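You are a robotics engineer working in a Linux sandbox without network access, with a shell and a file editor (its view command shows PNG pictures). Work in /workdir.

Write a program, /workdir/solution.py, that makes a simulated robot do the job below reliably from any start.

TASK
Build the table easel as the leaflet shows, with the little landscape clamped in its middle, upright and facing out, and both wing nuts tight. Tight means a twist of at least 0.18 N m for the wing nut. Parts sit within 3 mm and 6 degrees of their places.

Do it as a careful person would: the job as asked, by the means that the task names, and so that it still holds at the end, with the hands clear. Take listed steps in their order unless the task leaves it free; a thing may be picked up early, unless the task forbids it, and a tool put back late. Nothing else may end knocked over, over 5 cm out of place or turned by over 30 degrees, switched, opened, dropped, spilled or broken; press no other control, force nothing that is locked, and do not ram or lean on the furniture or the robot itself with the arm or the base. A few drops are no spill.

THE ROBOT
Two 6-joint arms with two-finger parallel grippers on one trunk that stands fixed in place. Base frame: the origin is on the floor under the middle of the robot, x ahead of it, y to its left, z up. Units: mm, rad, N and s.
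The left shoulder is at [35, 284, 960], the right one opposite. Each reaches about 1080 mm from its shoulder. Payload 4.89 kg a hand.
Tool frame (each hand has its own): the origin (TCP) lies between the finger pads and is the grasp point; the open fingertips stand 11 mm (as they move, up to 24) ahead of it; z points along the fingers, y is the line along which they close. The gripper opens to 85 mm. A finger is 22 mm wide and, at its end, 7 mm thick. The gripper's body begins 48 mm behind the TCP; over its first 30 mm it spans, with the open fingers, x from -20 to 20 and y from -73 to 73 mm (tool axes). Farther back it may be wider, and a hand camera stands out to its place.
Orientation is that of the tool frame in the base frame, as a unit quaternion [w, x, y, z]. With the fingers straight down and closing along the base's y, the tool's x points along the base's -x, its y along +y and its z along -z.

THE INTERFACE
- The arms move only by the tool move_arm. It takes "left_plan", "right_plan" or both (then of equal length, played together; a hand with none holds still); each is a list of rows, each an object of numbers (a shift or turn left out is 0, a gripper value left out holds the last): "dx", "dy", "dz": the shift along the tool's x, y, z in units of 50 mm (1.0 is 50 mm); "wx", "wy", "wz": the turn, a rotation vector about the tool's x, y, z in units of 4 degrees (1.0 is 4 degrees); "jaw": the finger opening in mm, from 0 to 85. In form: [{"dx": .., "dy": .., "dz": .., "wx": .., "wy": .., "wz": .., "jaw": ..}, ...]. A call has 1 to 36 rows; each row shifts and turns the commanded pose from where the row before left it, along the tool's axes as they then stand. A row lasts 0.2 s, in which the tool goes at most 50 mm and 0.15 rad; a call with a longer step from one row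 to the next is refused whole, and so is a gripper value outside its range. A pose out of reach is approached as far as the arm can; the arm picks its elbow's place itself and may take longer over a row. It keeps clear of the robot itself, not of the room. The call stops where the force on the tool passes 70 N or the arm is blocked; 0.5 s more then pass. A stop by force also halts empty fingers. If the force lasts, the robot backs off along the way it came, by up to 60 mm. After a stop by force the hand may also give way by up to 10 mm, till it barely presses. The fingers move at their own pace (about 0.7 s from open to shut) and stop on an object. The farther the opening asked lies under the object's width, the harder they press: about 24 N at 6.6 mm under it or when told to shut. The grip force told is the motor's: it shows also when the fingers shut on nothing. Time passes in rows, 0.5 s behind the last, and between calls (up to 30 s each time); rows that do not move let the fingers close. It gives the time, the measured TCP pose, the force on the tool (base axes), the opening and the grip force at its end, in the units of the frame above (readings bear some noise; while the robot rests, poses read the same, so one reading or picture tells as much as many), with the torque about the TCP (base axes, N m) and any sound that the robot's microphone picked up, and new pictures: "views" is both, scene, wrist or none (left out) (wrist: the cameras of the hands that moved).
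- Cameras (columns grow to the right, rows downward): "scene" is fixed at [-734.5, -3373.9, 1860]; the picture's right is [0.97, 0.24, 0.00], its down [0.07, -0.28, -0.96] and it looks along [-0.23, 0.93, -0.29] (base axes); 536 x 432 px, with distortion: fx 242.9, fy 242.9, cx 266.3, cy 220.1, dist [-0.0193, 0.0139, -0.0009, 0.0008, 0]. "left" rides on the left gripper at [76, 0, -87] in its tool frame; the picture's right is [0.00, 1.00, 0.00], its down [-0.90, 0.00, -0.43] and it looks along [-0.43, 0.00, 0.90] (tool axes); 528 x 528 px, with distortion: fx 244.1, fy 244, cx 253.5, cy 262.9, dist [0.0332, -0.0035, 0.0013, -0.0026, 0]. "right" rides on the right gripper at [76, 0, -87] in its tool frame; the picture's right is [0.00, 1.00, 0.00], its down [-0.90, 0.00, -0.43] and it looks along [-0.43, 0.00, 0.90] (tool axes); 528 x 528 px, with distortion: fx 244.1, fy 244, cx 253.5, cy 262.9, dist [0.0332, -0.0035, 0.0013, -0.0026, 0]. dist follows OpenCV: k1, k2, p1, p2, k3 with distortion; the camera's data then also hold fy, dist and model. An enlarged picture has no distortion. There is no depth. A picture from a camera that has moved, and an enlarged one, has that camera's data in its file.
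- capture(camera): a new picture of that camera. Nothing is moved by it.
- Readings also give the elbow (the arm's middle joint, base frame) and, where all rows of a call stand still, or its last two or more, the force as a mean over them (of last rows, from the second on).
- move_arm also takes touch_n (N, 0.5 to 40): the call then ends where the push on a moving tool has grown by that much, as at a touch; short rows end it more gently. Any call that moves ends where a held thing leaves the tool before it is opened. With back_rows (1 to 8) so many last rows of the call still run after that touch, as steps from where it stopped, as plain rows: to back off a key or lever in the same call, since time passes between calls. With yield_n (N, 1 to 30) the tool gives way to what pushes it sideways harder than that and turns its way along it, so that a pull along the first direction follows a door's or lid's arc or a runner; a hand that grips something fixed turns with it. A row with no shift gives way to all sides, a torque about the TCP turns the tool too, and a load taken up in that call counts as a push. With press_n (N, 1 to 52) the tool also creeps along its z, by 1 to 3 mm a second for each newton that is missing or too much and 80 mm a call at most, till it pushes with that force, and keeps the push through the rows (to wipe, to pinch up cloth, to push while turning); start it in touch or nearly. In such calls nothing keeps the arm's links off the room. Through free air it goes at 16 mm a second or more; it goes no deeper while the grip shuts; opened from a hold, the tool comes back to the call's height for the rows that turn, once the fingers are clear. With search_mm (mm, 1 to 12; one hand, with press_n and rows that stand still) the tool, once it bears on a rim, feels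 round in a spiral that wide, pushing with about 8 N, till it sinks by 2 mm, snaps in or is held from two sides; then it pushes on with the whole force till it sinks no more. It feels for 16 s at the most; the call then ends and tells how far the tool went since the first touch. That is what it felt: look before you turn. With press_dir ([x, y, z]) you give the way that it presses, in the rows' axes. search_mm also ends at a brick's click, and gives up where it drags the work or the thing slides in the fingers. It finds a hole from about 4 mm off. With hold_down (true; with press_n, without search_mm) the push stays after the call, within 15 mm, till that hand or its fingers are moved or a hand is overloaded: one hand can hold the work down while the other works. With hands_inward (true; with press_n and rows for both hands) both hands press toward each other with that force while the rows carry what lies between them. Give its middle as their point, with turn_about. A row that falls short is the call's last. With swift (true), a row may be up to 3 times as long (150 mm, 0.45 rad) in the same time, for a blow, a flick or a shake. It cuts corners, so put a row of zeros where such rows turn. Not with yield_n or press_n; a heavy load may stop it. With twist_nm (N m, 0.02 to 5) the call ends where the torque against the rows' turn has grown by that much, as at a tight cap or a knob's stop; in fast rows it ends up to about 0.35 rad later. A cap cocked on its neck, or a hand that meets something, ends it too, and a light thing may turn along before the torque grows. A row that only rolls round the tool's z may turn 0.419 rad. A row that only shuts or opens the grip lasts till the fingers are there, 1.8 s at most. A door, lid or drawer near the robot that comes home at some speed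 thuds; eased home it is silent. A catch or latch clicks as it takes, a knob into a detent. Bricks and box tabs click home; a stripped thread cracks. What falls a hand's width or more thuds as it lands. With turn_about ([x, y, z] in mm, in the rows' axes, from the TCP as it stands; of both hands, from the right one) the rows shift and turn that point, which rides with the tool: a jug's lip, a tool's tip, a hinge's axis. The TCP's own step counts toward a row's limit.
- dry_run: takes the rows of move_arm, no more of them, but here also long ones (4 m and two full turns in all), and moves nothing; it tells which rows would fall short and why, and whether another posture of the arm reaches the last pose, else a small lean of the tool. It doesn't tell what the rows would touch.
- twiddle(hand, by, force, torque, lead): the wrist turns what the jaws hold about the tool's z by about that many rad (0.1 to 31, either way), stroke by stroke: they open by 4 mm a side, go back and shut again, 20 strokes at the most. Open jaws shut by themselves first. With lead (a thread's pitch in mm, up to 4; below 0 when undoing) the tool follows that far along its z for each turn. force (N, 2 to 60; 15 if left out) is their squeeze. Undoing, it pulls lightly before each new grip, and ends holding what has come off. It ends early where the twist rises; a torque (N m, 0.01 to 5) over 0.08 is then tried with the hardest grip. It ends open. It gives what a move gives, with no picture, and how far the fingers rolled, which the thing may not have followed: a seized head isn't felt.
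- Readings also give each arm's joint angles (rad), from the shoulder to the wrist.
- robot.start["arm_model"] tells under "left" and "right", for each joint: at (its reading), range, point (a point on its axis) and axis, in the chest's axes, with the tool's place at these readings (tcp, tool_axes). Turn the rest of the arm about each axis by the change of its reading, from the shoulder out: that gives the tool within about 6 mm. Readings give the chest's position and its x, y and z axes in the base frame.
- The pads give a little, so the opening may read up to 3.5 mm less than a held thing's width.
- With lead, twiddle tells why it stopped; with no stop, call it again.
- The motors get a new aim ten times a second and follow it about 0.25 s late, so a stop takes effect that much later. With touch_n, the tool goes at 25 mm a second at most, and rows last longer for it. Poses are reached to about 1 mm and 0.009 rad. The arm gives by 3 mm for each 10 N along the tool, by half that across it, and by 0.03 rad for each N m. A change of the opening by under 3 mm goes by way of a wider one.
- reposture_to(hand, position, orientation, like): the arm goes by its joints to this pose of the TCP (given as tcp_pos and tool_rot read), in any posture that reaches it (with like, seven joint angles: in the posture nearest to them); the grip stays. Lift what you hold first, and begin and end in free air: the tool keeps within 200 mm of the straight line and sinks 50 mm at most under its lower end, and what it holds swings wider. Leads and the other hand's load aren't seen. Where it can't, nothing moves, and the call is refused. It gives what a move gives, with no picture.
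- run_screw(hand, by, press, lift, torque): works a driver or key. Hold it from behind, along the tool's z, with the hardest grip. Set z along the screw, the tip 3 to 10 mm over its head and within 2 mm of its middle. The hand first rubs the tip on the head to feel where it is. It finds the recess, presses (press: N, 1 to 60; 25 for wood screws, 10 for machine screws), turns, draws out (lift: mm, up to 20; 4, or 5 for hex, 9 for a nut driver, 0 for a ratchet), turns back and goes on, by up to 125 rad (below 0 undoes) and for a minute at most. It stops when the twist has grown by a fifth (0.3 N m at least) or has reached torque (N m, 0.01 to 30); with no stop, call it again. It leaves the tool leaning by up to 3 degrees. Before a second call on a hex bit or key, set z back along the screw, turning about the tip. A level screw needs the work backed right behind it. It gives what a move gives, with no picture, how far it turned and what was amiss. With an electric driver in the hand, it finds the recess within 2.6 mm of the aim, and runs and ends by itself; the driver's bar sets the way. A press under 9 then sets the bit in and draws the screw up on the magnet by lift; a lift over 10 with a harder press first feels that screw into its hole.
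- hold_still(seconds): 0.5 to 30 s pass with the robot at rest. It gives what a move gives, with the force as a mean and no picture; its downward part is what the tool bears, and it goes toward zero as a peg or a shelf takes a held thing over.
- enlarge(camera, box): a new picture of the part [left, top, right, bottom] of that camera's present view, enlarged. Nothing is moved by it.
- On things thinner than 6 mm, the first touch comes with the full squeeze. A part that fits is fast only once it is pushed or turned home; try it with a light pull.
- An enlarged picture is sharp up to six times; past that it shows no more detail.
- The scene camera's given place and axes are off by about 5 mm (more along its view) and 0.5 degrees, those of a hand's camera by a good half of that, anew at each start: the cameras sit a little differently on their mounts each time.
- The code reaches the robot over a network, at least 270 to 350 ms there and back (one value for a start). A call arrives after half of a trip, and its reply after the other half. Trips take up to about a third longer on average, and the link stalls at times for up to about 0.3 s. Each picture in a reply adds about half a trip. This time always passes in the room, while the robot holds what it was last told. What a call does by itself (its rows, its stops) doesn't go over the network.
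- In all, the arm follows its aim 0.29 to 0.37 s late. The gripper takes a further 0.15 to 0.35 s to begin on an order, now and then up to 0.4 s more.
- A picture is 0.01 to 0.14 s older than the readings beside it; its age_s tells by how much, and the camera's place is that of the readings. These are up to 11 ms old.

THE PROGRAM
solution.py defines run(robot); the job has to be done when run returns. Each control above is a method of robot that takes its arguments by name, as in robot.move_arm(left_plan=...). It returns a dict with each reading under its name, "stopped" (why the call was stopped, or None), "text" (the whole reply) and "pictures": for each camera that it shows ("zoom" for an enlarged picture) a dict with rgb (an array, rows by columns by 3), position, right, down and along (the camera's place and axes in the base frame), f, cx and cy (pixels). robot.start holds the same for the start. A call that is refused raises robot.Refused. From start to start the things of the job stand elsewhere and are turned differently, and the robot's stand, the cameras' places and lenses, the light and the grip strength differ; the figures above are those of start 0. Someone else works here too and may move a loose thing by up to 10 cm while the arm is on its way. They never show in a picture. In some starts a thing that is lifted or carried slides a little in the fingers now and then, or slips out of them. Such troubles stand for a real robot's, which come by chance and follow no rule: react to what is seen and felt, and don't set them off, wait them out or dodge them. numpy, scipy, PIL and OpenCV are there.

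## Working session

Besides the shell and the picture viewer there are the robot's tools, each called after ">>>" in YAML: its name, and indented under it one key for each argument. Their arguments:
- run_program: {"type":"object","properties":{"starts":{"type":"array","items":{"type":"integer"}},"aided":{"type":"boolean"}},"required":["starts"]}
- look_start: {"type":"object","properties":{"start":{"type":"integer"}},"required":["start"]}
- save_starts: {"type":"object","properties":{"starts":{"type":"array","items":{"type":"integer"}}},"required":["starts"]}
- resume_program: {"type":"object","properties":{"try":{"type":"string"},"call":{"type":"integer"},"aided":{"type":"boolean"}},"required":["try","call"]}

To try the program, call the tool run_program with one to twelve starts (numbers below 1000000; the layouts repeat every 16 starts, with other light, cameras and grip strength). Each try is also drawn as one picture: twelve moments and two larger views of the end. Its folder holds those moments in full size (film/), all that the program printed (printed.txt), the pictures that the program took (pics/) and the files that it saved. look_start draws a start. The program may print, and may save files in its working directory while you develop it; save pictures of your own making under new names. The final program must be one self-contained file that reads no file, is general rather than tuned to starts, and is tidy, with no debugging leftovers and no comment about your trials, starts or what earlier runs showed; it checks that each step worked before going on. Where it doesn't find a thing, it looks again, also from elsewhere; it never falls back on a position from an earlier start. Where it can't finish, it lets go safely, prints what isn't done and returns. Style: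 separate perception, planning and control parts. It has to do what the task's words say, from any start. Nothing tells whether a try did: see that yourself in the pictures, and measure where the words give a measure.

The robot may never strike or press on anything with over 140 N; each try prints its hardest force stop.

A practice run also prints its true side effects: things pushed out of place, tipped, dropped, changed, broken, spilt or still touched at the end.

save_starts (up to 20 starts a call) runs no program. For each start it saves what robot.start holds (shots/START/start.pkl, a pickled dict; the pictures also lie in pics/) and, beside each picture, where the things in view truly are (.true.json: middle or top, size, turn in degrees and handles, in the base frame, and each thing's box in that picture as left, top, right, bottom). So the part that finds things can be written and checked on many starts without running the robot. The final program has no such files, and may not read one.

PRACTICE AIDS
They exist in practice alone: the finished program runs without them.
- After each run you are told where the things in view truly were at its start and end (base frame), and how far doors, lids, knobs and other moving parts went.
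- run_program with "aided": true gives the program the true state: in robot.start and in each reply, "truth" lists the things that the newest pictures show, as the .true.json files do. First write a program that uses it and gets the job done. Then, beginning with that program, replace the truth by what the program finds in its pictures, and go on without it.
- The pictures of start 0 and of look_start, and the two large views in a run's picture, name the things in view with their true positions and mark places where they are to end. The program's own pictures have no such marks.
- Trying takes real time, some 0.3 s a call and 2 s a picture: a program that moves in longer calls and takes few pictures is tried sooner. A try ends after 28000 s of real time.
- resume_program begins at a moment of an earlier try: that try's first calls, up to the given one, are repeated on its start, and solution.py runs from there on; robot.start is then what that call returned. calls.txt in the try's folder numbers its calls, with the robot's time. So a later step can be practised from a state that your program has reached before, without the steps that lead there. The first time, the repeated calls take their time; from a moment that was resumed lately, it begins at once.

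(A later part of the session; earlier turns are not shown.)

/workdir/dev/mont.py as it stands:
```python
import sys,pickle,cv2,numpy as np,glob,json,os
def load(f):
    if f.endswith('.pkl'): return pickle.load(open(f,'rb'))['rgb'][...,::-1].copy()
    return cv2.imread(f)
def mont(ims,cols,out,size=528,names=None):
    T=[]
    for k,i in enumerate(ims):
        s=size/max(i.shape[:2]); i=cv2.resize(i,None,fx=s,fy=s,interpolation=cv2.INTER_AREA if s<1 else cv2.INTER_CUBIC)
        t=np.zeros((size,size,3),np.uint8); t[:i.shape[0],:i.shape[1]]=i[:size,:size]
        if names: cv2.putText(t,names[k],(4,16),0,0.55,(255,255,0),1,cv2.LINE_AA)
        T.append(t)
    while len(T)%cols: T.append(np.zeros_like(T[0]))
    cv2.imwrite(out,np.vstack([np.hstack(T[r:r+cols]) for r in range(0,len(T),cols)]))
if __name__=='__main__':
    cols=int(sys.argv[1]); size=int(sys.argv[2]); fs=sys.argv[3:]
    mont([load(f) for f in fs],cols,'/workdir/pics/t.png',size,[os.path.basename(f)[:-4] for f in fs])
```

```bash
cd /workdir && cat src/e_planning.py src/f_grips.py
```

```text
# ======================================================================================
# Planning, part 1: the arms' kinematics, clearances and routes.
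# ======================================================================================

POINTING_DOWN = np.diag([1.0, -1.0, -1.0, 1.0])


def chain(a, b, count, radius):
    """Spheres (x, y, z, radius) from a to b, for one pair of points or a batch of them."""
    a, b = np.asarray(a, float), np.asarray(b, float)
    centres = np.stack([a + (b - a) * k for k in np.linspace(0, 1, count)], axis=-2)
    return np.concatenate([centres, np.full(centres.shape[:-1] + (1,), float(radius))], axis=-1)


@functools.lru_cache(maxsize=64)
def hand_spheres(opening):
    """The gripper and its camera as spheres in the tool frame."""
    tip, pad = fingertip_reach(opening), opening / 2
    spheres = [chain((0, 0, -120), (0, 0, -180), 4, 41), chain((0, -20, -67), (0, 20, -67), 3, 21),
               chain((0, -20, -90), (0, 20, -90), 3, 26), chain((-46, 0, -95), (-46, 0, -110), 2, 17),
               chain((82, 0, -100), (82, 0, -100), 1, 22), chain((45, 0, -117), (62, 0, -109), 2, 11)]
    for side in (-1, 1):
        spheres.append(chain((-7.5, side * (pad + 3.5), tip - 3.7), (7.5, side * (pad + 3.5), tip - 3.7), 4, 3.7))
        for x in (-1, 1):
            spheres += [chain((5 * x, side * (pad + 7), tip - 15), (5 * x, side * (pad + 7), tip - 35), 3, 7),
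                        chain((6 * x, side * (pad + 23), tip - 47), (6 * x, side * 58, tip - 98), 5, 10),
                        chain((11 * x, side * (pad + 9), tip - 45), (11 * x, side * 15, -75), 3, 9)]
    return np.vstack(spheres)


@functools.lru_cache(maxsize=None)
def shape_spheres(shape):
    """Points all over a part, as spheres of no size."""
    points = np.vstack([shape.corners, shape.points])
    _, picked = np.unique(np.rint(points / 14), axis=0, return_index=True)
    return np.c_[points[picked], np.zeros(len(picked))]


def carried(poses, spheres):
    """Spheres given in a moving frame, at each of its poses."""
    centres = np.einsum("nij,kj->nki", poses[:, :3, :3], spheres[:, :3]) + poses[:, None, :3, 3]
    return np.concatenate([centres, np.broadcast_to(spheres[:, 3:], centres.shape[:2] + (1,))], axis=2)


def sphere_gaps(a, b):
    """For each step, the least gap between two sets of spheres."""
    p, q = a[..., :3], b[..., :3].swapaxes(1, 2)
    squares = (p * p).sum(axis=2, keepdims=True) + (q * q).sum(axis=1, keepdims=True) - 2 * p @ q
    return ((np.sqrt(np.abs(squares)) - b[:, None, :, 3]).min(axis=2) - a[..., 3]).min(axis=1)


class Kinematics:
    """One six-joint arm, in the posture with its elbow up and its wrist outward."""

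    def __init__(self, model, chest):
        points, axes = np.array(model["point"]) + chest, np.array(model["axis"])
        across = axes[1]
        self.foot, self.side = points[0], np.sign(axes[0][2])
        self.upper = np.linalg.norm(np.cross(points[3] - points[1], across))
        self.fore = np.linalg.norm(np.cross(points[4] - points[3], across))
        self.offset = abs((points[5] - points[0]) @ across)
        self.link = abs((points[6] - points[5]) @ axes[5])
        self.hand = abs((np.array(model["tcp"]) + chest - points[5]) @ axes[6])
        self.limits = np.delete(np.array(model["range"]), 2, axis=0) + (0.04, -0.04)
        self.limits[2] = 0.22, 2.76
        self.limits[4] = 0.45, 2.48

    def forward(self, joints):
        """Tool poses and the spheres of the links, for a batch of joint angles."""
        q = np.atleast_2d(joints).T[:, :, None]
        out = np.hstack([np.cos(q[0]), np.sin(self.side * q[0]), 0 * q[0]])
        inward = self.side * np.cross(UP, out)
        elbow = self.foot + self.upper * (np.sin(q[1]) * out + np.cos(q[1]) * UP)
        start = elbow + self.fore * (np.sin(q[1] + q[2]) * out + np.cos(q[1] + q[2]) * UP)
        pitch = q[1] + q[2] - q[3]
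        link = np.cos(pitch) * out - np.sin(pitch) * UP
        z = -(np.cos(pitch) * UP + np.sin(pitch) * out) * np.sin(q[4]) + inward * np.cos(q[4])
        x = -link * np.cos(q[5]) - np.cross(z, link) * np.sin(self.side * q[5])
        second = start + self.offset * inward
        third = second + self.link * link
        poses = np.tile(np.eye(4), (len(z), 1, 1))
        poses[:, :3] = np.stack([x, np.cross(z, x), z, third + self.hand * z], axis=2)
        foot = self.foot + 0 * out
        trunk = np.hstack([chain(foot - 130 * UP, foot, 3, 68),
                           chain(foot + 138 * inward, elbow + 138 * inward, 7, 60),
                           chain(elbow, elbow + 70 * inward, 2, 62)])
        wrist = np.hstack([chain(start - 15 * inward, second, 4, 46), chain(second - 20 * link, third, 4, 46),
                           chain(third - 20 * z, third + 35 * z, 2, 45)])
        return poses, trunk, chain(elbow, start, 9, 46), wrist

    def tool(self, joints):
        return self.forward(joints)[0][0]

    def spheres(self, joints):
        """The whole arm, roughly, with its hand and camera."""
        poses, *links = self.forward(joints)
        hand = np.vstack([chain((0, 0, -20), (0, 0, -140), 3, 70), (82, 0, -100, 25)])
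        return np.vstack([link[0] for link in links] + [carried(poses, hand)[0]])

    def solve(self, pose):
        """The joint angles for a tool pose, or None where it is out of reach."""
        x, z = pose[:3, 0], pose[:3, 2]
        third = pose[:3, 3] - self.hand * z - self.foot
        radius = math.hypot(third[0], third[1])
        if radius < self.offset + 25:
            return None
        bearing = math.atan2(third[1], third[0]) - self.side * math.asin(self.offset / radius)
        out = np.array([math.cos(bearing), math.sin(bearing), 0.0])
        swing = math.acos(np.clip(self.side * (out[0] * z[1] - out[1] * z[0]), -1, 1))
        pitch = math.atan2(-z @ out, -z[2])
        link = math.cos(pitch) * out - math.sin(pitch) * UP
        ahead, high = (third - self.link * link) @ out, (third - self.link * link)[2]
        bend = (ahead ** 2 + high ** 2 - self.upper ** 2 - self.fore ** 2) / (2 * self.upper * self.fore)
        if abs(bend) > 1:
            return None
        elbow = math.acos(bend)
        shoulder = math.atan2(ahead, high) - math.atan2(self.fore * math.sin(elbow), self.upper + self.fore * bend)
        roll = self.side * math.atan2(pose[:3, 1] @ link, -x @ link)
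        joints = np.array([self.side * bearing, shoulder, elbow, shoulder + elbow - pitch, swing, roll])
        return joints if ((joints >= self.limits[:, 0]) & (joints <= self.limits[:, 1])).all() else None

    def trace(self, poses):
        """Joint angles for a row of close tool poses, as far as the arm can follow them."""
        joints = []
        for pose in poses:
            solved = self.solve(pose)
            if solved is None or joints and np.abs(solved - joints[-1]).max() > 0.5:
                break
            joints.append(solved)
        return np.array(joints)


def between(a, b, step, angle):
    """Poses from a to b, both included, at most a step (mm) and an angle (degrees) apart."""
    twist = pose_twist(inv(a) @ b)
    count = max(1, math.ceil(np.linalg.norm(twist[:3]) / step), math.ceil(np.linalg.norm(twist[3:]) / DEG / angle))
    return [a @ twist_pose(twist * k / count) for k in range(count + 1)]


def through(poses, step, angle):
    """Poses along straight moves through these poses."""
    return poses[:1] + [pose for a, b in zip(poses, poses[1:]) for pose in between(a, b, step, angle)[1:]]


class Planner:
    """Clearances and routes for one arm, among the things of the scene and the other arm."""

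    STAND = Solid(box_corners((-140, 160), (-530, 530), (745, 797)))
    MAST = chain((-40, 0, 820), (-40, 0, 1560), 12, 60)
    MARGIN = 22.0
    FOLDED = (-0.2, 1.6, 1.4, math.pi / 2)
    PARKED = np.array([-0.5, -0.3, 1.1, 0.8, math.pi / 2, 0.0])
    SWEEP = np.array([1, 1, 0.6, 0.5, 0.4, 0.2])    # about how far the hand goes with each joint, in m

    def __init__(self, hand, other, scene):
        self.hand, self.other, self.scene = hand, other, scene
        self.arm = hand.arm

    def clearance(self, joints, opening, load=None, ignore=(), other_aside=False):
        """The least gap at each set of joint angles. The load is a (shape, pose in the hand) pair."""
        poses, trunk, forearm, wrist = self.arm.forward(joints)
        hand = carried(poses, hand_spheres(opening))
        if load is not None:
            hand = np.hstack([hand, carried(poses @ load[1], shape_spheres(load[0]))])
        moving = np.hstack([hand, wrist, forearm])
        whole = np.hstack([moving, trunk[:, 3:]])
        other = self.other.arm.spheres(self.PARKED if other_aside else self.other.joints)
        return np.min([self.scene.gaps(moving, ignore).min(axis=1),
                       (self.STAND.clearance(moving[..., :3]) - moving[..., 3]).min(axis=1) - 6,
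                       sphere_gaps(whole, self.MAST[None]),
                       sphere_gaps(whole, other[None]) - 35,
                       sphere_gaps(hand, np.hstack([trunk, forearm[:, :-1]])) - 30,
                       sphere_gaps(wrist, trunk) - 20], axis=0)

    def lowest(self, joints, opening):
        """The height of the lowest point of the hand and wrist."""
        poses, _, _, wrist = self.arm.forward(joints)
        spheres = np.hstack([carried(poses, hand_spheres(opening)), wrist])
        return (spheres[..., 2] - spheres[..., 3]).min()

    def exits(self, pose, room):
        """Ways out from a tool pose that close in on nothing, as (length, joint angles), shortest first.

        They lead back along the fingers or not, then up, and inward too where the reach demands it.
        """
        inward = unit((self.arm.foot - pose[:3, 3]) * (1, 1, 0))
        exits = {}
        for back, share in itertools.product((0, 72), (0.0, 0.3, 0.8)):
            corner = pose @ shift(z=-back)
            path = [pose @ shift(z=-step) for step in range(0, back, 12)]
            path += [shift(*(height * (UP + share * inward))) @ corner for height in range(0, 372, 12)]
            joints = self.arm.trace(path)
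            if len(joints):
                gaps = room(joints)
                clear = np.logical_and.accumulate(gaps >= min(gaps[0] - 2.0, self.MARGIN)).sum()
                for steps in (0, 4, 9, 15, 22, 30):
                    if back // 12 + steps < clear:
                        exits.setdefault(back + 12 * steps, joints[:back // 12 + steps + 1])
        return sorted(exits.items(), key=first)

    def route(self, goal, opening, load=None, ignore=()):
        """Joint angles along a clear way from where the arm is to a tool pose, or None."""
        room = functools.partial(self.clearance, opening=opening, load=load, ignore=ignore)
        starts = self.exits(self.hand.aim, room) or [(0, self.hand.joints[None])]
        ends = self.exits(goal, room)
        for (_, out), (_, back) in sorted(itertools.product(starts, ends), key=lambda pair: pair[0][0] + pair[1][0]):
            way = self.extended(out, back[-1], room)
            if way is not None:
                return np.vstack([way, back[-2::-1]])
        return self.detour([way for _, way in starts], [way for _, way in ends], room) if ends else None

    def extended(self, way, joints, room):
        """A way, led on to these joint angles, or None if that is not passable."""
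        link = np.linspace(way[-1], joints, 2 + int(np.abs((joints - way[-1]) * self.SWEEP).max() / 0.02))
        return np.vstack([way[:-1], link]) if self.passable(link, room) else None

    def detour(self, starts, ends, room):
        """A route by way of scattered postures, the nearest first: ways grow from both ends till two meet."""
        random = np.random.default_rng(0)
        a, b = starts[0][0], ends[0][0]
        folded = np.r_[(a[0] + b[0]) / 2, self.FOLDED, (a[5] + b[5]) / 2]
        stops = random.dirichlet((0.6, 0.6, 0.6), 700) @ np.array([a, b, folded]) + random.normal(0, 0.25, (700, 6))
        stops = np.clip(stops, *self.arm.limits.T)
        level = self.arm.forward(np.vstack([a, b, stops]))[0][:, 2, 2]
        stops = stops[level[2:] < level[:2].max() + 0.2]
        stops = stops[room(stops) > self.MARGIN + 10]
        for stop in sorted(stops, key=lambda stop: self.apart(a, stop) + self.apart(stop, b))[::2]:
            grown = []
            for ways in starts, ends:
                nearest = sorted(ways, key=lambda way: self.apart(way[-1], stop))[:2]
                way = next((way for way in (self.extended(way, stop, room) for way in nearest) if way is not None), None)
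                if way is not None:
                    ways.append(way)
                    grown.append(way)
            if len(grown) == 2:
                return self.shortened(np.vstack([grown[0], grown[1][-2::-1]]), room)
        return None

    def shortened(self, way, room):
        """A way with its needless bends cut off."""
        for share in (0.1, 0.25, 0.4, 0.55):
            start = int(share * len(way))
            for end in range(int(0.9 * len(way)), start + 4, -max(3, len(way) // 8)):
                cut = self.extended(way[:start + 1], way[end], room)
                if cut is not None:
                    way = np.vstack([cut, way[end + 1:]])
                    break
        return way

    def passable(self, joints, room):
        """Whether a way keeps the margin. Near its ends it may have less, but must not close in."""
        points = self.arm.forward(joints)[0][:, :3, 3]
        needed = np.full(len(joints), self.MARGIN)
        for point, gap in zip(points[[0, -1]], room(joints[[0, -1]])):
            needed = np.minimum(needed, gap - 2.0 + 0.15 * np.maximum(np.linalg.norm(points - point, axis=1) - 40, 0))
        return all((room(joints[k::4]) >= needed[k::4]).all() for k in (0, 2, 1, 3) if k < len(joints))

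    def view_pose(self, target, bearing, slant, distance):
        """A tool pose whose camera sees the target from this bearing, slanted from the vertical."""
        frame = turn("z", bearing) @ POINTING_DOWN @ turn("y", -max(0.0, slant - 20))
        way = apply(turn("z", bearing) @ turn("y", slant), UP)
        return shift(*(target + distance * way - apply(frame, self.hand.mount.camera[:3, 3]))) @ frame

    def view_poses(self, target, distances, slants, bearings=range(0, 360, 30)):
        """The clear ones of these view poses, as (tool pose, joint angles)."""
        poses = [self.view_pose(target, *spot) for spot in itertools.product(bearings, slants, distances)]
        solved = [(pose, q) for pose, q in ((pose, self.arm.solve(pose)) for pose in poses) if q is not None]
        if not solved:
            return []
        gaps = self.clearance([q for _, q in solved], 85.0, other_aside=True)
        return [pair for pair, gap in zip(solved, gaps) if gap > self.MARGIN]

    def apart(self, a, b):
        """A measure of how far the arm has to move between two sets of joint angles."""
        return float(np.abs(a - b) @ self.SWEEP)

    def travel(self, joints):
        return self.apart(self.hand.joints, joints)


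# ======================================================================================
# Planning, part 2: grips, and which hand takes a part where.
# ======================================================================================

Grip = collections.namedtuple("Grip", "pose width opening cost mounts")
Carry = collections.namedtuple("Carry", "cost planner grip goal seat")

STANDOFF = 45.0    # how far back along its fingers a hand stands before and after a grip
LIFT = 40.0        # how far a part is lifted straight up before it is carried

# How high over its seat each part must be to be clear of the easel, and from where it leaves that in view.
ENTRY = {"upright": BASE_TOP - MORTISE_FLOOR, "ledge": STUD_Z - LEDGE_Z, "canvas": LEDGE_TOP - GROOVE_FLOOR,
         "clamp": STUD_Z - SEATS["clamp"][0][2, 3], "rail": STUD_Z - RAIL_Z, "nut": STUD_Z - RAIL_Z - RAIL_TOP}
VIEWPOINT = {"ledge": (0, 0, 14), "canvas": (0, -28, 12), "clamp": (0, 0, 14), "rail": (0, -24, 14), "nut": (0, 0, 26)}
STROKE = 300       # degrees through which a hand must be free to roll over a nut


def grips_from_above(frame, width, plays, offsets, tilts, cost=0.0, best_tilt=0, flips=(0, 180), mounts=True):
    """Grips that close along the frame's y, with the fingertips down to the frame's origin."""
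    grips = []
    for flip, tilt, offset, play in itertools.product(flips, tilts, offsets, plays):
        height = 6 * math.cos(tilt * DEG) + 10 * abs(math.sin(tilt * DEG))
        pose = (frame @ shift(offset, 0, height) @ turn("z", flip) @ POINTING_DOWN @ turn("y", tilt)
                @ shift(z=6 - fingertip_reach(width)))
        price = cost + abs(tilt - best_tilt) / 12 + abs(offset) / 15 + (plays[0] - play) / 10
        grips.append(Grip(pose, width, width + play, price, mounts))
    return grips


def upright_grips():
    """Slanted grips on a lying upright, with the camera toward its foot; the steepest near its top."""
    frame = shift(0, -5, 88) @ turn("x", -90) @ turn("z", 90)
    return (grips_from_above(frame, 20, (16, 8), (0, -25, -50), (45, 35, 25, 52), best_tilt=45, flips=(0,))
            + grips_from_above(frame, 20, (16, 8), (-94,), (58, 65), -3.0, best_tilt=45, flips=(0,)))


def nut_grips():
    """Grips on a nut's hub, roughly along its wings, and on the tips of its wings."""
    grips = grips_from_above(shift(z=7) @ turn("z", 90), WINGSPAN, (14,), (0,), (0, -12, 12, -25, 25), 2.0, mounts=False)
    grips += grips_from_above(shift(z=1.8), HUB, (16, 10), (0,), (0,))
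    return grips + grips_from_above(shift(z=1.8), HUB, (16, 10), (0,), (-12, 12, -25, 25), mounts=False)


GRIPS = {
    "upright": upright_grips(),
    "ledge": grips_from_above(shift(0, sum(LIP) / 2, GROOVE_FLOOR + 2), LIP[1] - LIP[0], (5.5,), (0, -5, 5), (0,))
    + grips_from_above(shift(z=5), 53, (14, 8), (0, -25, 25), (0, -20, 20, -40, 40), mounts=False),
    "canvas": grips_from_above(shift(z=CANVAS_TOP - 26), 16, (16,), (0, -20, 20, -40, 40), (0, -15, 15, -30, 30, -45, 45)),
    "clamp": grips_from_above(shift(z=5), 53, (14, 8), (0, -12, 12), (0, -12, 12, -30, 30)),
    "rail": grips_from_above(shift(z=2), 24, (16, 8), (0, -12, 12), (0, -15, 15, -30, 30)),
    "nut": nut_grips(),
}


def corner_first(side, tilt, inset, depth):
    """An upright over its mortise, tilted (1 is the most) toward a side and away from the hand.

    The lowest corner of its foot lies by the inset within the mortise's walls, and by the depth under its rim.
    """
    return (shift(side * (10 - inset), inset - 7, ENTRY["upright"] - depth)
            @ turn("x", 11 * tilt) @ turn("y", 8 * tilt * side) @ shift(-10 * side, 7, 0))


def entry_stages(kind, seat):
    """A part's poses relative to its seat: where it is looked at, where it hovers, and on until it has entered.

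    An upright fits too closely to be aimed. One corner dips in as far as it goes and slides against the walls,
    and there the upright straightens.
    """
    if kind == "upright":
        stages = ((1, 3.5, -14), (1, 3.5, -2), (1, 3.5, 2.0),
                  (1, -1.7, 3.2), (0.45, -1.7, 4.0), (0.17, -1.3, 6.5), (0, -0.7, 12))
        return [corner_first(np.sign(seat[0, 3] * seat[0, 0]), *stage) for stage in stages]
    return [raised(shift(*VIEWPOINT[kind]), ENTRY[kind]), shift(z=ENTRY[kind] + 5), shift(z=ENTRY[kind] - 6)]


def turned_seats(kind, seat):
    """The poses of a part that come to the same thing in its seat."""
    yaws = {"upright": (0, 180), "rail": (0, 180), "nut": range(0, 360, 30)}.get(kind, (0,))
    return [seat @ turn("z", yaw) for yaw in yaws]


class Chooser:
    """Weighs the ways in which the hands could bring a part to its seat."""

    def __init__(self, scene, planners):
        self.scene, self.planners = scene, planners

    def path_cost(self, planner, poses, opening, ignore, load=None):
        """The cost of straight moves through these tool poses: less for more room and an easier posture."""
        path = through(poses, 9.0, 4.0)
        joints = planner.arm.trace(path)
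        if len(joints) < len(path):
            return math.inf
        room = planner.clearance(joints, opening, load, ignore + ["table"], other_aside=True).min()
        if room < 2.0 or planner.lowest(joints, opening) < self.scene.table - 0.5:
            return math.inf
        slack = np.minimum(joints - planner.arm.limits[:, 0], planner.arm.limits[:, 1] - joints).min()
        return 4 * ramp(room, 14.0, 2.0) ** 2 + 3 * ramp(slack, 0.25, 0.0)

    def pick_cost(self, planner, thing, pose, grip):
        """The cost of taking the thing up from a pose, or of setting it down there."""
        tool = pose @ grip.pose
        if planner.arm.solve(tool) is None or pose_slant(tool) > 67 or abs(tool[2, 1]) > 0.1:
            return math.inf
        ignore = [thing, self.scene.holder] if thing is self.scene.canvas else [thing]
        cost = self.path_cost(planner, [tool @ shift(z=-STANDOFF), tool], grip.opening, ignore)
        if cost < math.inf:
            cost += self.path_cost(planner, [tool, raised(tool, LIFT)], grip.width, ignore) / 3
        return cost + grip.cost

    def mount_cost(self, planner, thing, seat, grip):
        """The cost of bringing the thing down into its seat and of letting go there."""
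        goal = self.scene.base.pose @ seat
        tool = goal @ grip.pose
        if not grip.mounts or planner.arm.solve(tool) is None:
            return math.inf
        stages = entry_stages(thing.kind, seat)
        poses = [goal @ stage @ grip.pose for stage in stages[:2] + stages[-1:]] + [tool]
        if thing.kind == "nut":
            stroke = poses[:1] + [tool @ turn("z", angle) for angle in np.linspace(0, STROKE, 4)]
            return self.path_cost(planner, stroke, 60.0, [thing] + self.scene.easel())
        cost = self.path_cost(planner, poses, grip.width, [thing])
        if cost < math.inf:
            cost += self.retreat(planner, thing, tool, grip.opening)[0] / 2
        return cost

    def retreat(self, planner, thing, tool, opening):
        """The cost and the end of an open hand's way off a thing: back along its fingers, or else straight up."""
        back, up = tool @ shift(z=-STANDOFF), raised(tool, STANDOFF)
        cost = self.path_cost(planner, [tool, back], opening, [thing])
        return (cost, back) if cost < math.inf else (self.path_cost(planner, [tool, up], opening, [thing]) + 2, up)

    def hand_cost(self, planner):
        return 0.0 if planner.hand.calibrated else 3.0

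    def mountings(self, thing, seat, holds=None):
        """For each (planner, grip) pair that can mount the thing, its cheapest way."""
        ways = []
        for planner, grip in holds or itertools.product(self.planners, GRIPS[thing.kind]):
            cost, turned = min(((self.mount_cost(planner, thing, turned, grip), turned)
                                for turned in turned_seats(thing.kind, seat)), key=first)
            if cost < math.inf:
                ways.append(Carry(cost + self.hand_cost(planner), planner, grip, None, turned))
        return ways

    def best_pick(self, thing, pose, ways, bound=math.inf):
        """The cheapest of these ways for a thing at a pose, if one costs less than the bound. Or None."""
        best = None
        for way in sorted(ways, key=lambda way: way.cost + way.grip.cost):
            if way.cost + way.grip.cost >= bound:
                break
            cost = way.cost + self.pick_cost(way.planner, thing, pose, way.grip)
            if cost < bound:
                best, bound = way._replace(cost=cost), cost
        return best

    def free_places(self, thing, count):
        """Poses on the table that leave room around the thing, as unlike each other as can be."""
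        scene, points = self.scene, shape_spheres(thing.shape)[::2]
        turns = np.array([turn("z", yaw) @ thing.rest for yaw in range(0, 360, 10)])
        places = np.vstack([shift(*spot) @ turns for spot in scene.spots(thing)])
        places = places[scene.supports(thing, places)]
        rooms = np.concatenate([scene.gaps(carried(some, points), [thing, "table"]).min(axis=1)
                                for some in np.array_split(places, 1 + len(places) // 500)])
        places, rooms = places[rooms > 14], np.minimum(rooms[rooms > 14], 45)
        marks = carried(places, np.c_[np.eye(3) * 120, np.zeros(3)]).reshape(-1, 12)
        chosen, apart = [], np.full(len(places), 1e4)
        while len(chosen) < min(count, len(places)):
            chosen.append(np.argmax(apart * rooms))
            apart = np.minimum(apart, np.linalg.norm(marks - marks[chosen[-1]], axis=1))
        return list(places[chosen])

    def relay(self, thing, ways, picks):
        """A move of the thing, by one of the picks, to a free place from where it can be mounted. Or None."""
        drops = [pick._replace(cost=pick.cost - pick.grip.cost) for pick in picks]
        best = None
        for place in self.free_places(thing, 70) if picks else ():
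            onward = self.best_pick(thing, place, ways, best.cost - picks[0].cost if best else math.inf)
            way = onward and self.best_pick(thing, place, drops, best.cost - onward.cost if best else math.inf)
            if way:
                best = way._replace(cost=way.cost + onward.cost, goal=place)
        return best

    def picks(self, thing):
        """The cheapest few ways to take a thing up."""
        picks = [Carry(self.pick_cost(planner, thing, thing.pose, grip) + self.hand_cost(planner), planner, grip, None, None)
                 for planner, grip in itertools.product(self.planners, GRIPS[thing.kind])]
        return sorted((pick for pick in picks if pick.cost < math.inf), key=first)[:8]

    def choose(self, thing, ways):
        """The next carry of a thing: into a seat by one of these ways, or else to a better place. Or None."""
        direct = self.best_pick(thing, thing.pose, ways)
        if ways and (direct is None or direct.cost > min(way.cost + way.grip.cost for way in ways) + 8):
            relay = self.relay(thing, ways, self.picks(thing))
            if relay and (direct is None or relay.cost + 4 < direct.cost):
                return relay
        return direct

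    def next_carry(self, kind):
        """Which loose part of a kind to take next and how, so that all of them get mounted most easily."""
        loose = [thing for thing in self.scene.of_kind(kind) if thing.seat is None]
        ways = [self.mountings(loose[0], seat) for seat in self.scene.open_seats(kind)]
        plans = [[(thing, self.choose(thing, way)) for thing, way in zip(order, ways)]
                 for order in itertools.permutations(loose)]

        def cost(step):
            return 100.0 if step[1] is None else step[1].cost + 4 * (step[1].seat is None)

        return min(min(plans, key=lambda plan: sum(map(cost, plan))), key=cost)

    def onward(self, planner, may_mount):
        """Where to take the thing that a hand holds: into a seat, or else onto the table. Or None."""
        thing, grip = planner.hand.load, planner.hand.hold
        seats = self.scene.open_seats(thing.kind)
        ways = [way for seat in seats if may_mount for way in self.mountings(thing, seat, [(planner, grip)])]
        if ways:
            return min(ways, key=first)
        ways = [way for seat in seats for way in self.mountings(thing, seat)]
        relay = self.relay(thing, ways, [Carry(0.0, planner, grip, None, None)])
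        drops = (Carry(self.pick_cost(planner, thing, place, grip), planner, grip, place, None)
                 for place in self.free_places(thing, 150))
        return relay or next((drop for drop in drops if drop.cost < math.inf), None)
```

```bash
cd /workdir && cat lg.sh; grep -n "offline_state" -A22 dev/lib.py | head -50; W=260 ./lg.sh 023_start14 | tail -30
```

```text
#!/bin/bash
# show the log of a run (default: the newest)
cd /workdir/runs; d=${1:-$(ls | tail -1)}; cut -c1-${W:-190} $d*/log.txt | grep -v -E "> sight|> release" | sed "s/move_arm {'right_plan': /R /; s/move_arm {'left_plan': /L /; s/stopped in row \([0-9]*\) (\(right\|left\) hand)/row\1/; s/  */ /g; s/\[ /[/g; s/'//g"
35:def offline_state(f):
36-    st = pickle.load(open(f, 'rb')); robot=FakeRobot(); robot.start = st['start']; b = Builder(robot); sc = b.scene
37-    vars(sc).update(st['scene']); b.rig.centre = st['centre']; b.rig.parked = [b.rig.planners[i] for i in st['parked']]
38-    for t, d in zip(sc.things, st['things']): vars(t).update(d)
39-    for p, d in zip(b.rig.planners, st['hands']):
40-        vars(p.hand).update(d['hand']); vars(p.hand.mount).update(d['mount']); p.hand.load = None if d['load'] is None else sc.things[d['load']]
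41-    return b
42-from PIL import Image
43-def run_views(run, b, lo=1, hi=10**6, zoom=False):
44-    out=[]
45-    for f in sorted(glob.glob(f'/workdir/runs/{run}/pics/*.png')):
46-        n,cam=f.split('/')[-1][:-4].split('_')[:2]
47-        if not lo<=int(n)<=hi or cam not in ('left','right'): continue
48-        j=json.load(open(f[:-4]+'.json')); j['rgb']=np.array(Image.open(f).convert('RGB'))
49-        hand=b.rig.planners[cam=='right'].hand
50-        j={**hand.mount.lens, **j}
51-        v=View(j,hand.mount,85); v.n=int(n); out.append(v)
52-    return out
 #1 t6 L 23} tcp [348.1 424.3 1396.1] F [-0.2 -0.4 0.1] T [-3. 3. -3.] gap 85.3 
 #2 t10 R 18} [85.0] tcp [336.6 -602. 1109.4] F [0.1 0.2 -0.1] T [-1. 1. -1.] gap 85.4 
 #4 t14 R 6} [85.0] tcp [265.3 -684.2 1109.5] F [-0.1 0.9 -0.6] T [2. 2. 0.] gap 85.4 
 #6 t26 R 33} tcp [338.4 -714.3 1084.5] F [0.6 0.5 1.5] T [-4. 2. 1.] gap 85.4 
 #8 t31 R 17} tcp [553.3 -499.7 1085.9] F [-0.2 -0.5 0.1] T [-2. 1. -1.] gap 85.4 
 #10 t36 R 17} tcp [337.5 -283.2 1084.3] F [-1.1 -0.2 0.2] T [2. -3. -2.] gap 85.4 
< find_base cpu 21 
 #12 t65 R 28} tcp [309.3 -309.2 1128.3] F [0.7 0.7 0.5] T [1. 2. 0.] gap 85.4 
 EXTRA {4.64 times; it has an f, cx and cy of its own: }
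 #15 t72 R 28} tcp [423.2 -497.6 1042.4] F [-0.5 -0.3 -0.5] T [1. 3. 2.] gap 85.4 
 EXTRA {2.97 times; it has an f, cx and cy of its own: }
 #18 t78 R 16} tcp [135.2 -671. 1044.1] F [0.4 -0.4 0.3] T [0. -1. 2.] gap 85.4 
 EXTRA {4.30 times; it has an f, cx and cy of its own: }
 #21 t84 R 19} tcp [588. -791.4 1044.1] F [0.5 1.9 0. ] T [1. -1. 4.] gap 85.4 
 EXTRA {4.60 times; it has an f, cx and cy of its own: }
 #24 t92 R 36} tcp [680.3 -596.9 1089.2] F [0.3 0.3 0.3] T [0. 0. 0.] gap 85.4 row27: the arm was blocked; the commanded pose is now the measured one 
 EXTRA {the right wrist leant on something, up to 20 N: , stops so far: 1, row27: the arm was blocked; the commanded pose is now the measured one}
PRINT the right arm was stopped: row27: the arm was blocked; the commanded pose is now the measured one
> stand_down
 #25 t96 R 16} tcp [347.7 -425.5 1397.4] F [0.9 -0.2 -0.1] T [2. 3. 2.] gap 85.4 
 EXTRA {stops so far: 1}
PRINT Not mounted: upright, upright, ledge, canvas, clamp, rail, nut, nut
STATE 25
PRINT calls 25 cpu 30 real 135
```

```bash
cd /workdir && ls runs/023_start14* runs/023_start14*/film runs/023_start14*/pics | head -80; cat runs/023_start14*/calls.txt | tail -8 | cut -c1-400; cat src/d_scene.py
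```

```text
runs/023_start14:
calls.txt
film
film.png
log.txt
pics
printed.txt
solution.py
state_25.pkl

runs/023_start14/film:
00_0s.png
01_6s.png
02_14s.png
03_26s.png
04_31s.png
05_37s.png
06_65s.png
07_73s.png
08_78s.png
09_84s.png
10_92s.png
11_96s.png

runs/023_start14/pics:
000_left.json
000_left.png
000_right.json
000_right.png
000_scene.json
000_scene.png
004_right.json
004_right.png
007_right.json
007_right.png
010_right.json
010_right.png
013_right.json
013_right.png
015_right.json
015_right.png
019_right.json
019_right.png
020_zoom.json
020_zoom.png
023_right.json
023_right.png
024_zoom.json
024_zoom.png
027_right.json
027_right.png
028_zoom.json
028_zoom.png
031_right.json
031_right.png
032_zoom.json
032_zoom.png
18 78.0 s move_arm
19 78.3 s capture
20 78.8 s enlarge
21 84.0 s move_arm
22 84.4 s capture
23 85.0 s enlarge
24 91.5 s move_arm
25 95.8 s move_arm


# ======================================================================================
# Perception, part 3: what is known of the things on the table.
# ======================================================================================

class Thing:
    """A part or other thing; its pose is None while it is lost or in a hand."""

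    def __init__(self, kind):
        self.kind, self.shape = kind, SHAPES[kind]
        self.pose = None
        self.seat = None
        self.rest = RESTS[kind][0]

    @property
    def corners(self):
        return apply(self.pose, self.shape.corners)

    @property
    def middle(self):
        return (self.corners.min(axis=0) + self.corners.max(axis=0)) / 2


def upright_frame(shape, pose):
    """In the shape's frame: a frame under its middle with the axes of the robot's base."""
    corners = apply(pose, shape.corners)
    return inv(pose) @ shift(*corners.mean(axis=0)[:2], corners[:, 2].min())


def sliding(shape, pose, distance, angle, height=0.0):
    """The freedom of a thing that may have slid and turned on the table."""
    return freedom_in(upright_frame(shape, pose), (distance, distance, height), (0, 0, angle))


def best_views(shape, pose, views, blockers, count=4):
    """The views that show most of a shape, largest."""
    def worth(view):
        edges = Edges(shape, pose, view, blockers)
        return np.linalg.norm(edges.pull, axis=1).sum()
    return sorted(views, key=worth, reverse=True)[:count] if len(views) > count else views


class Scene:
    """The table, the things on it, and the room that they leave."""

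    CLUTTER_HEIGHT = 115.0
    LIKE = 0.62
    MARKS = {"upright": (brassy, 0.25, box_corners((-1, 1), (-1, 1), (250, 256, 262))),
             "nut": (brassy, 0.25, np.vstack([circle((0, 0, 10.8), 5.5, 6), box_corners((-13, 13), (0,), (12, 15))])),
             "canvas": (painted, 0.25, box_corners((-60, -20, 20, 60), (-8.2,), (40, 70, 100))),
             "leaflet": (papery, 0.7, np.array([(x, 0.362 * z - 97, z) for x in range(-190, 200, 38)
                                                for z in (15, 90, 165, 240)]))}

    def __init__(self, headroom):
        self.headroom = headroom
        self.table = None
        self.clutter = self.patch = None
        self.holder_empty = False
        kinds = "base canvas holder leaflet ledge clamp rail upright upright nut nut".split()
        self.things = [Thing(kind) for kind in kinds]
        self.base, self.canvas, self.holder, self.leaflet = self.things[:4]

    def of_kind(self, kind):
        return [thing for thing in self.things if thing.kind == kind]

    def placed(self, but=()):
        return [thing for thing in self.things if thing.pose is not None and thing not in but]

    def easel(self):
        return [self.base] + [thing for thing in self.things if thing.seat is not None]

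    def move_easel(self, pose):
        """Note a new pose of the base; the mounted parts go along."""
        motion = pose @ inv(self.base.pose)
        for part in self.easel():
            part.pose = motion @ part.pose

    def face_from_leaflet(self):
        """The base is the same both ways round: call the side away from the leaflet its front."""
        if self.base.pose[:3, 1] @ self.leaflet.pose[:3, 1] < 0:
            self.base.pose = self.base.pose @ turn("z", 180)

    def open_seats(self, kind):
        taken = [thing.seat[:3, 3] for thing in self.of_kind(kind) if thing.seat is not None]
        return [seat for seat in SEATS[kind] if not any(np.allclose(seat[:3, 3], spot) for spot in taken)]

    def seat_pose(self, kind, seat, spot):
        """Where a seat is, going by the parts that bear it, and of the two studs by that nearer to the spot."""
        if kind == "upright":
            return self.base.pose @ seat
        if kind == "canvas":
            ledge = self.of_kind("ledge")[0]
            pose = ledge.pose @ inv(ledge.seat) @ seat
            return pose @ shift(x=-(inv(self.base.pose) @ pose)[0, 3])
        posts = sorted(self.of_kind("upright"), key=lambda post: post.seat[0, 3])
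        tips = [apply(post.pose, (0, 0, STUD_TIP)) for post in posts]
        across = self.of_kind("clamp")[0].pose[:3, 0] if kind == "rail" else tips[1] - tips[0]
        frame = shift(*np.mean(tips, axis=0)) @ turn("z", math.atan2(across[1], across[0]) / DEG) @ shift(z=-STUD_Z)
        if kind in ("rail", "nut"):
            near = np.argmin([np.linalg.norm(tip - spot) for tip in tips])
            frame[:3, 3] += tips[near] - apply(frame, (posts[near].seat[0, 3], 0, STUD_Z))
        return frame @ seat

    def blockers(self, *but):
        return [(thing.shape, thing.pose) for thing in self.placed(but)]

    def gaps(self, spheres, ignore=()):
        """Each sphere's clearance. Until the table is surveyed, all under the headroom counts as taken."""
        points = spheres[..., :3].reshape(-1, 3)
        gaps = points[:, 2] - (self.table if self.clutter is not None else self.headroom)
        if "table" in ignore:
            gaps += 1000
        for thing in self.placed(ignore):
            local = apply(inv(thing.pose), points)
            near = (np.maximum(thing.shape.low - local, local - thing.shape.high) < 90).all(axis=1)
            for solid in thing.shape.solids if near.any() else ():
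                gaps[near] = np.minimum(gaps[near], solid.clearance(local[near]))
            if thing is self.leaflet:
                gaps = np.minimum(gaps, 110 - local[:, 1])
        if self.clutter is not None:
            above = points[:, 2] - self.table - self.CLUTTER_HEIGHT
            low = above < 90
            beside = self.clutter.query(points[low, :2], distance_upper_bound=90)[0]
            gaps[low] = np.minimum(gaps[low], np.hypot(np.maximum(above[low], 0), beside) - 2)
        return gaps.reshape(spheres.shape[:-1]) - spheres[..., 3]

    def mark_ground(self):
        """Note the patch of the table that the things have shown to be there."""
        corners = np.vstack([thing.corners for thing in self.placed([self.leaflet])])[:, :2]
        self.patch = ConvexHull(corners).equations

    def within_patch(self, points, margin):
        return (points[..., :2] @ self.patch[:, :2].T + self.patch[:, 2] < -margin).all(axis=-1)

    def supports(self, thing, poses):
        """At which of these poses the middle half of a thing lies over the patch."""
        core = (thing.shape.corners + thing.shape.corners.mean(axis=0)) / 2
        return self.within_patch(np.einsum("nij,kj->nki", poses[:, :3, :3], core) + poses[:, None, :3, 3], 0).all(axis=1)

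    def spots(self, thing):
        """Points of the patch with some room around them for a thing."""
        points = Ground(self.base.middle, 500, 22.0).level(self.table).reshape(-1, 3)
        points = points[self.within_patch(points, 10)]
        return points[self.gaps(np.c_[points + 10 * UP, 0 * points[:, 0]], [thing, "table"]) > 20]

    def map_clutter(self, views):
        ground = Ground(self.base.middle, 640, 4.0)
        patches = vivid_patches(views, ground, self.table, self.blockers())
        self.clutter = cKDTree(np.vstack([patches, ground.xy[0, 0] - 1e4]))

    def is_taken(self, thing, pose):
        """Whether the thing, at this pose, would lie in another."""
        points = apply(pose, thing.shape.points[::5] * 0.8 + thing.shape.corners.mean(axis=0) * 0.2)
        inside = np.zeros(len(points), bool)
        for other in self.placed([thing, self.holder]):
            for solid in other.shape.solids:
                inside |= solid.clearance(apply(inv(other.pose), points)) < 2.0
        return inside.mean() > 0.12

    def likeness(self, thing, pose, views):
        """How well the views bear out the thing at a pose, from 0 to 1: by its edges, and its colour if it tells."""
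        blockers = self.blockers(thing)
        score = agreement(thing.shape, pose, best_views(thing.shape, pose, views, blockers), blockers)
        if thing is self.leaflet:
            score = min(1.0, 1.6 * score)
        if thing.kind in self.MARKS:
            test, full, points = self.MARKS[thing.kind]
            opaque = [(thing.shape, pose)] if thing in (self.canvas, self.leaflet) else []
            share = colour_share(test, pose, points, views, blockers + opaque)
            score *= 0.8 if share is None else 0.5 + 0.5 * ramp(share, 0.4 * full, full)
        return score

    def places(self, thing, rest, views, centre, radius):
        blockers = self.blockers(thing)
        if thing is self.leaflet:
            return leaflet_places(views, Ground(centre, radius + 100, 4.0), self.table, 4, blockers)
        if thing.kind == "nut":
            return nut_places(views, Ground(centre, radius), self.table, 7, blockers)
        yaws = np.arange(0, 360 if thing.kind in ONE_SIDED else 180, 2.5)
        places = outline_places(thing.shape, rest, yaws, views, Ground(centre, radius), self.table, 7)
        return places + [place @ turn("z", 180) for place in places if thing.kind in ONE_SIDED]

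    def candidates(self, thing, views, centre, radius):
        """Poses on the table at which the views may show a thing, as (likeness, pose), best first."""
        blockers, found = self.blockers(thing), []
        distance, angle = {"nut": (3, 8), "leaflet": (10, 1.5)}.get(thing.kind, (3, 1.5))
        in_holder = thing is self.canvas and not self.holder_empty
        for rest in [shift(z=HOLDER_FLOOR)] if in_holder else RESTS[thing.kind]:
            for place in self.places(thing, rest, views, centre, radius):
                pose = place @ rest
                if not self.is_taken(thing, pose):
                    pose = fit_pose(thing.shape, pose, best_views(thing.shape, pose, views, blockers),
                                    sliding(thing.shape, pose, distance, angle), blockers)
                    found.append((self.likeness(thing, pose, views), pose))
        return sorted(found, key=lambda pair: -pair[0])

    def find(self, things, views, centre, radius):
        """Look for the lost ones of these things. Returns those that are still lost."""
        for kind in dict.fromkeys(thing.kind for thing in things if thing.pose is None):
            lost = [thing for thing in things if thing.kind == kind and thing.pose is None]
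            for likeness, pose in self.candidates(lost[0], views, centre, radius):
                if lost and likeness > self.LIKE and not self.is_taken(lost[0], pose):
                    self.put(lost.pop(0), pose)
        return [thing for thing in things if thing.pose is None]

    def put(self, thing, pose):
        """Note where a loose thing lies. The canvas's holder is under it until it is first taken out."""
        thing.pose = pose
        thing.rest = max(RESTS[thing.kind], key=lambda rest: rest[2, :3] @ pose[2, :3])
        if thing is self.canvas and not self.holder_empty:
            self.holder.pose = raised(pose, -HOLDER_FLOOR)
```

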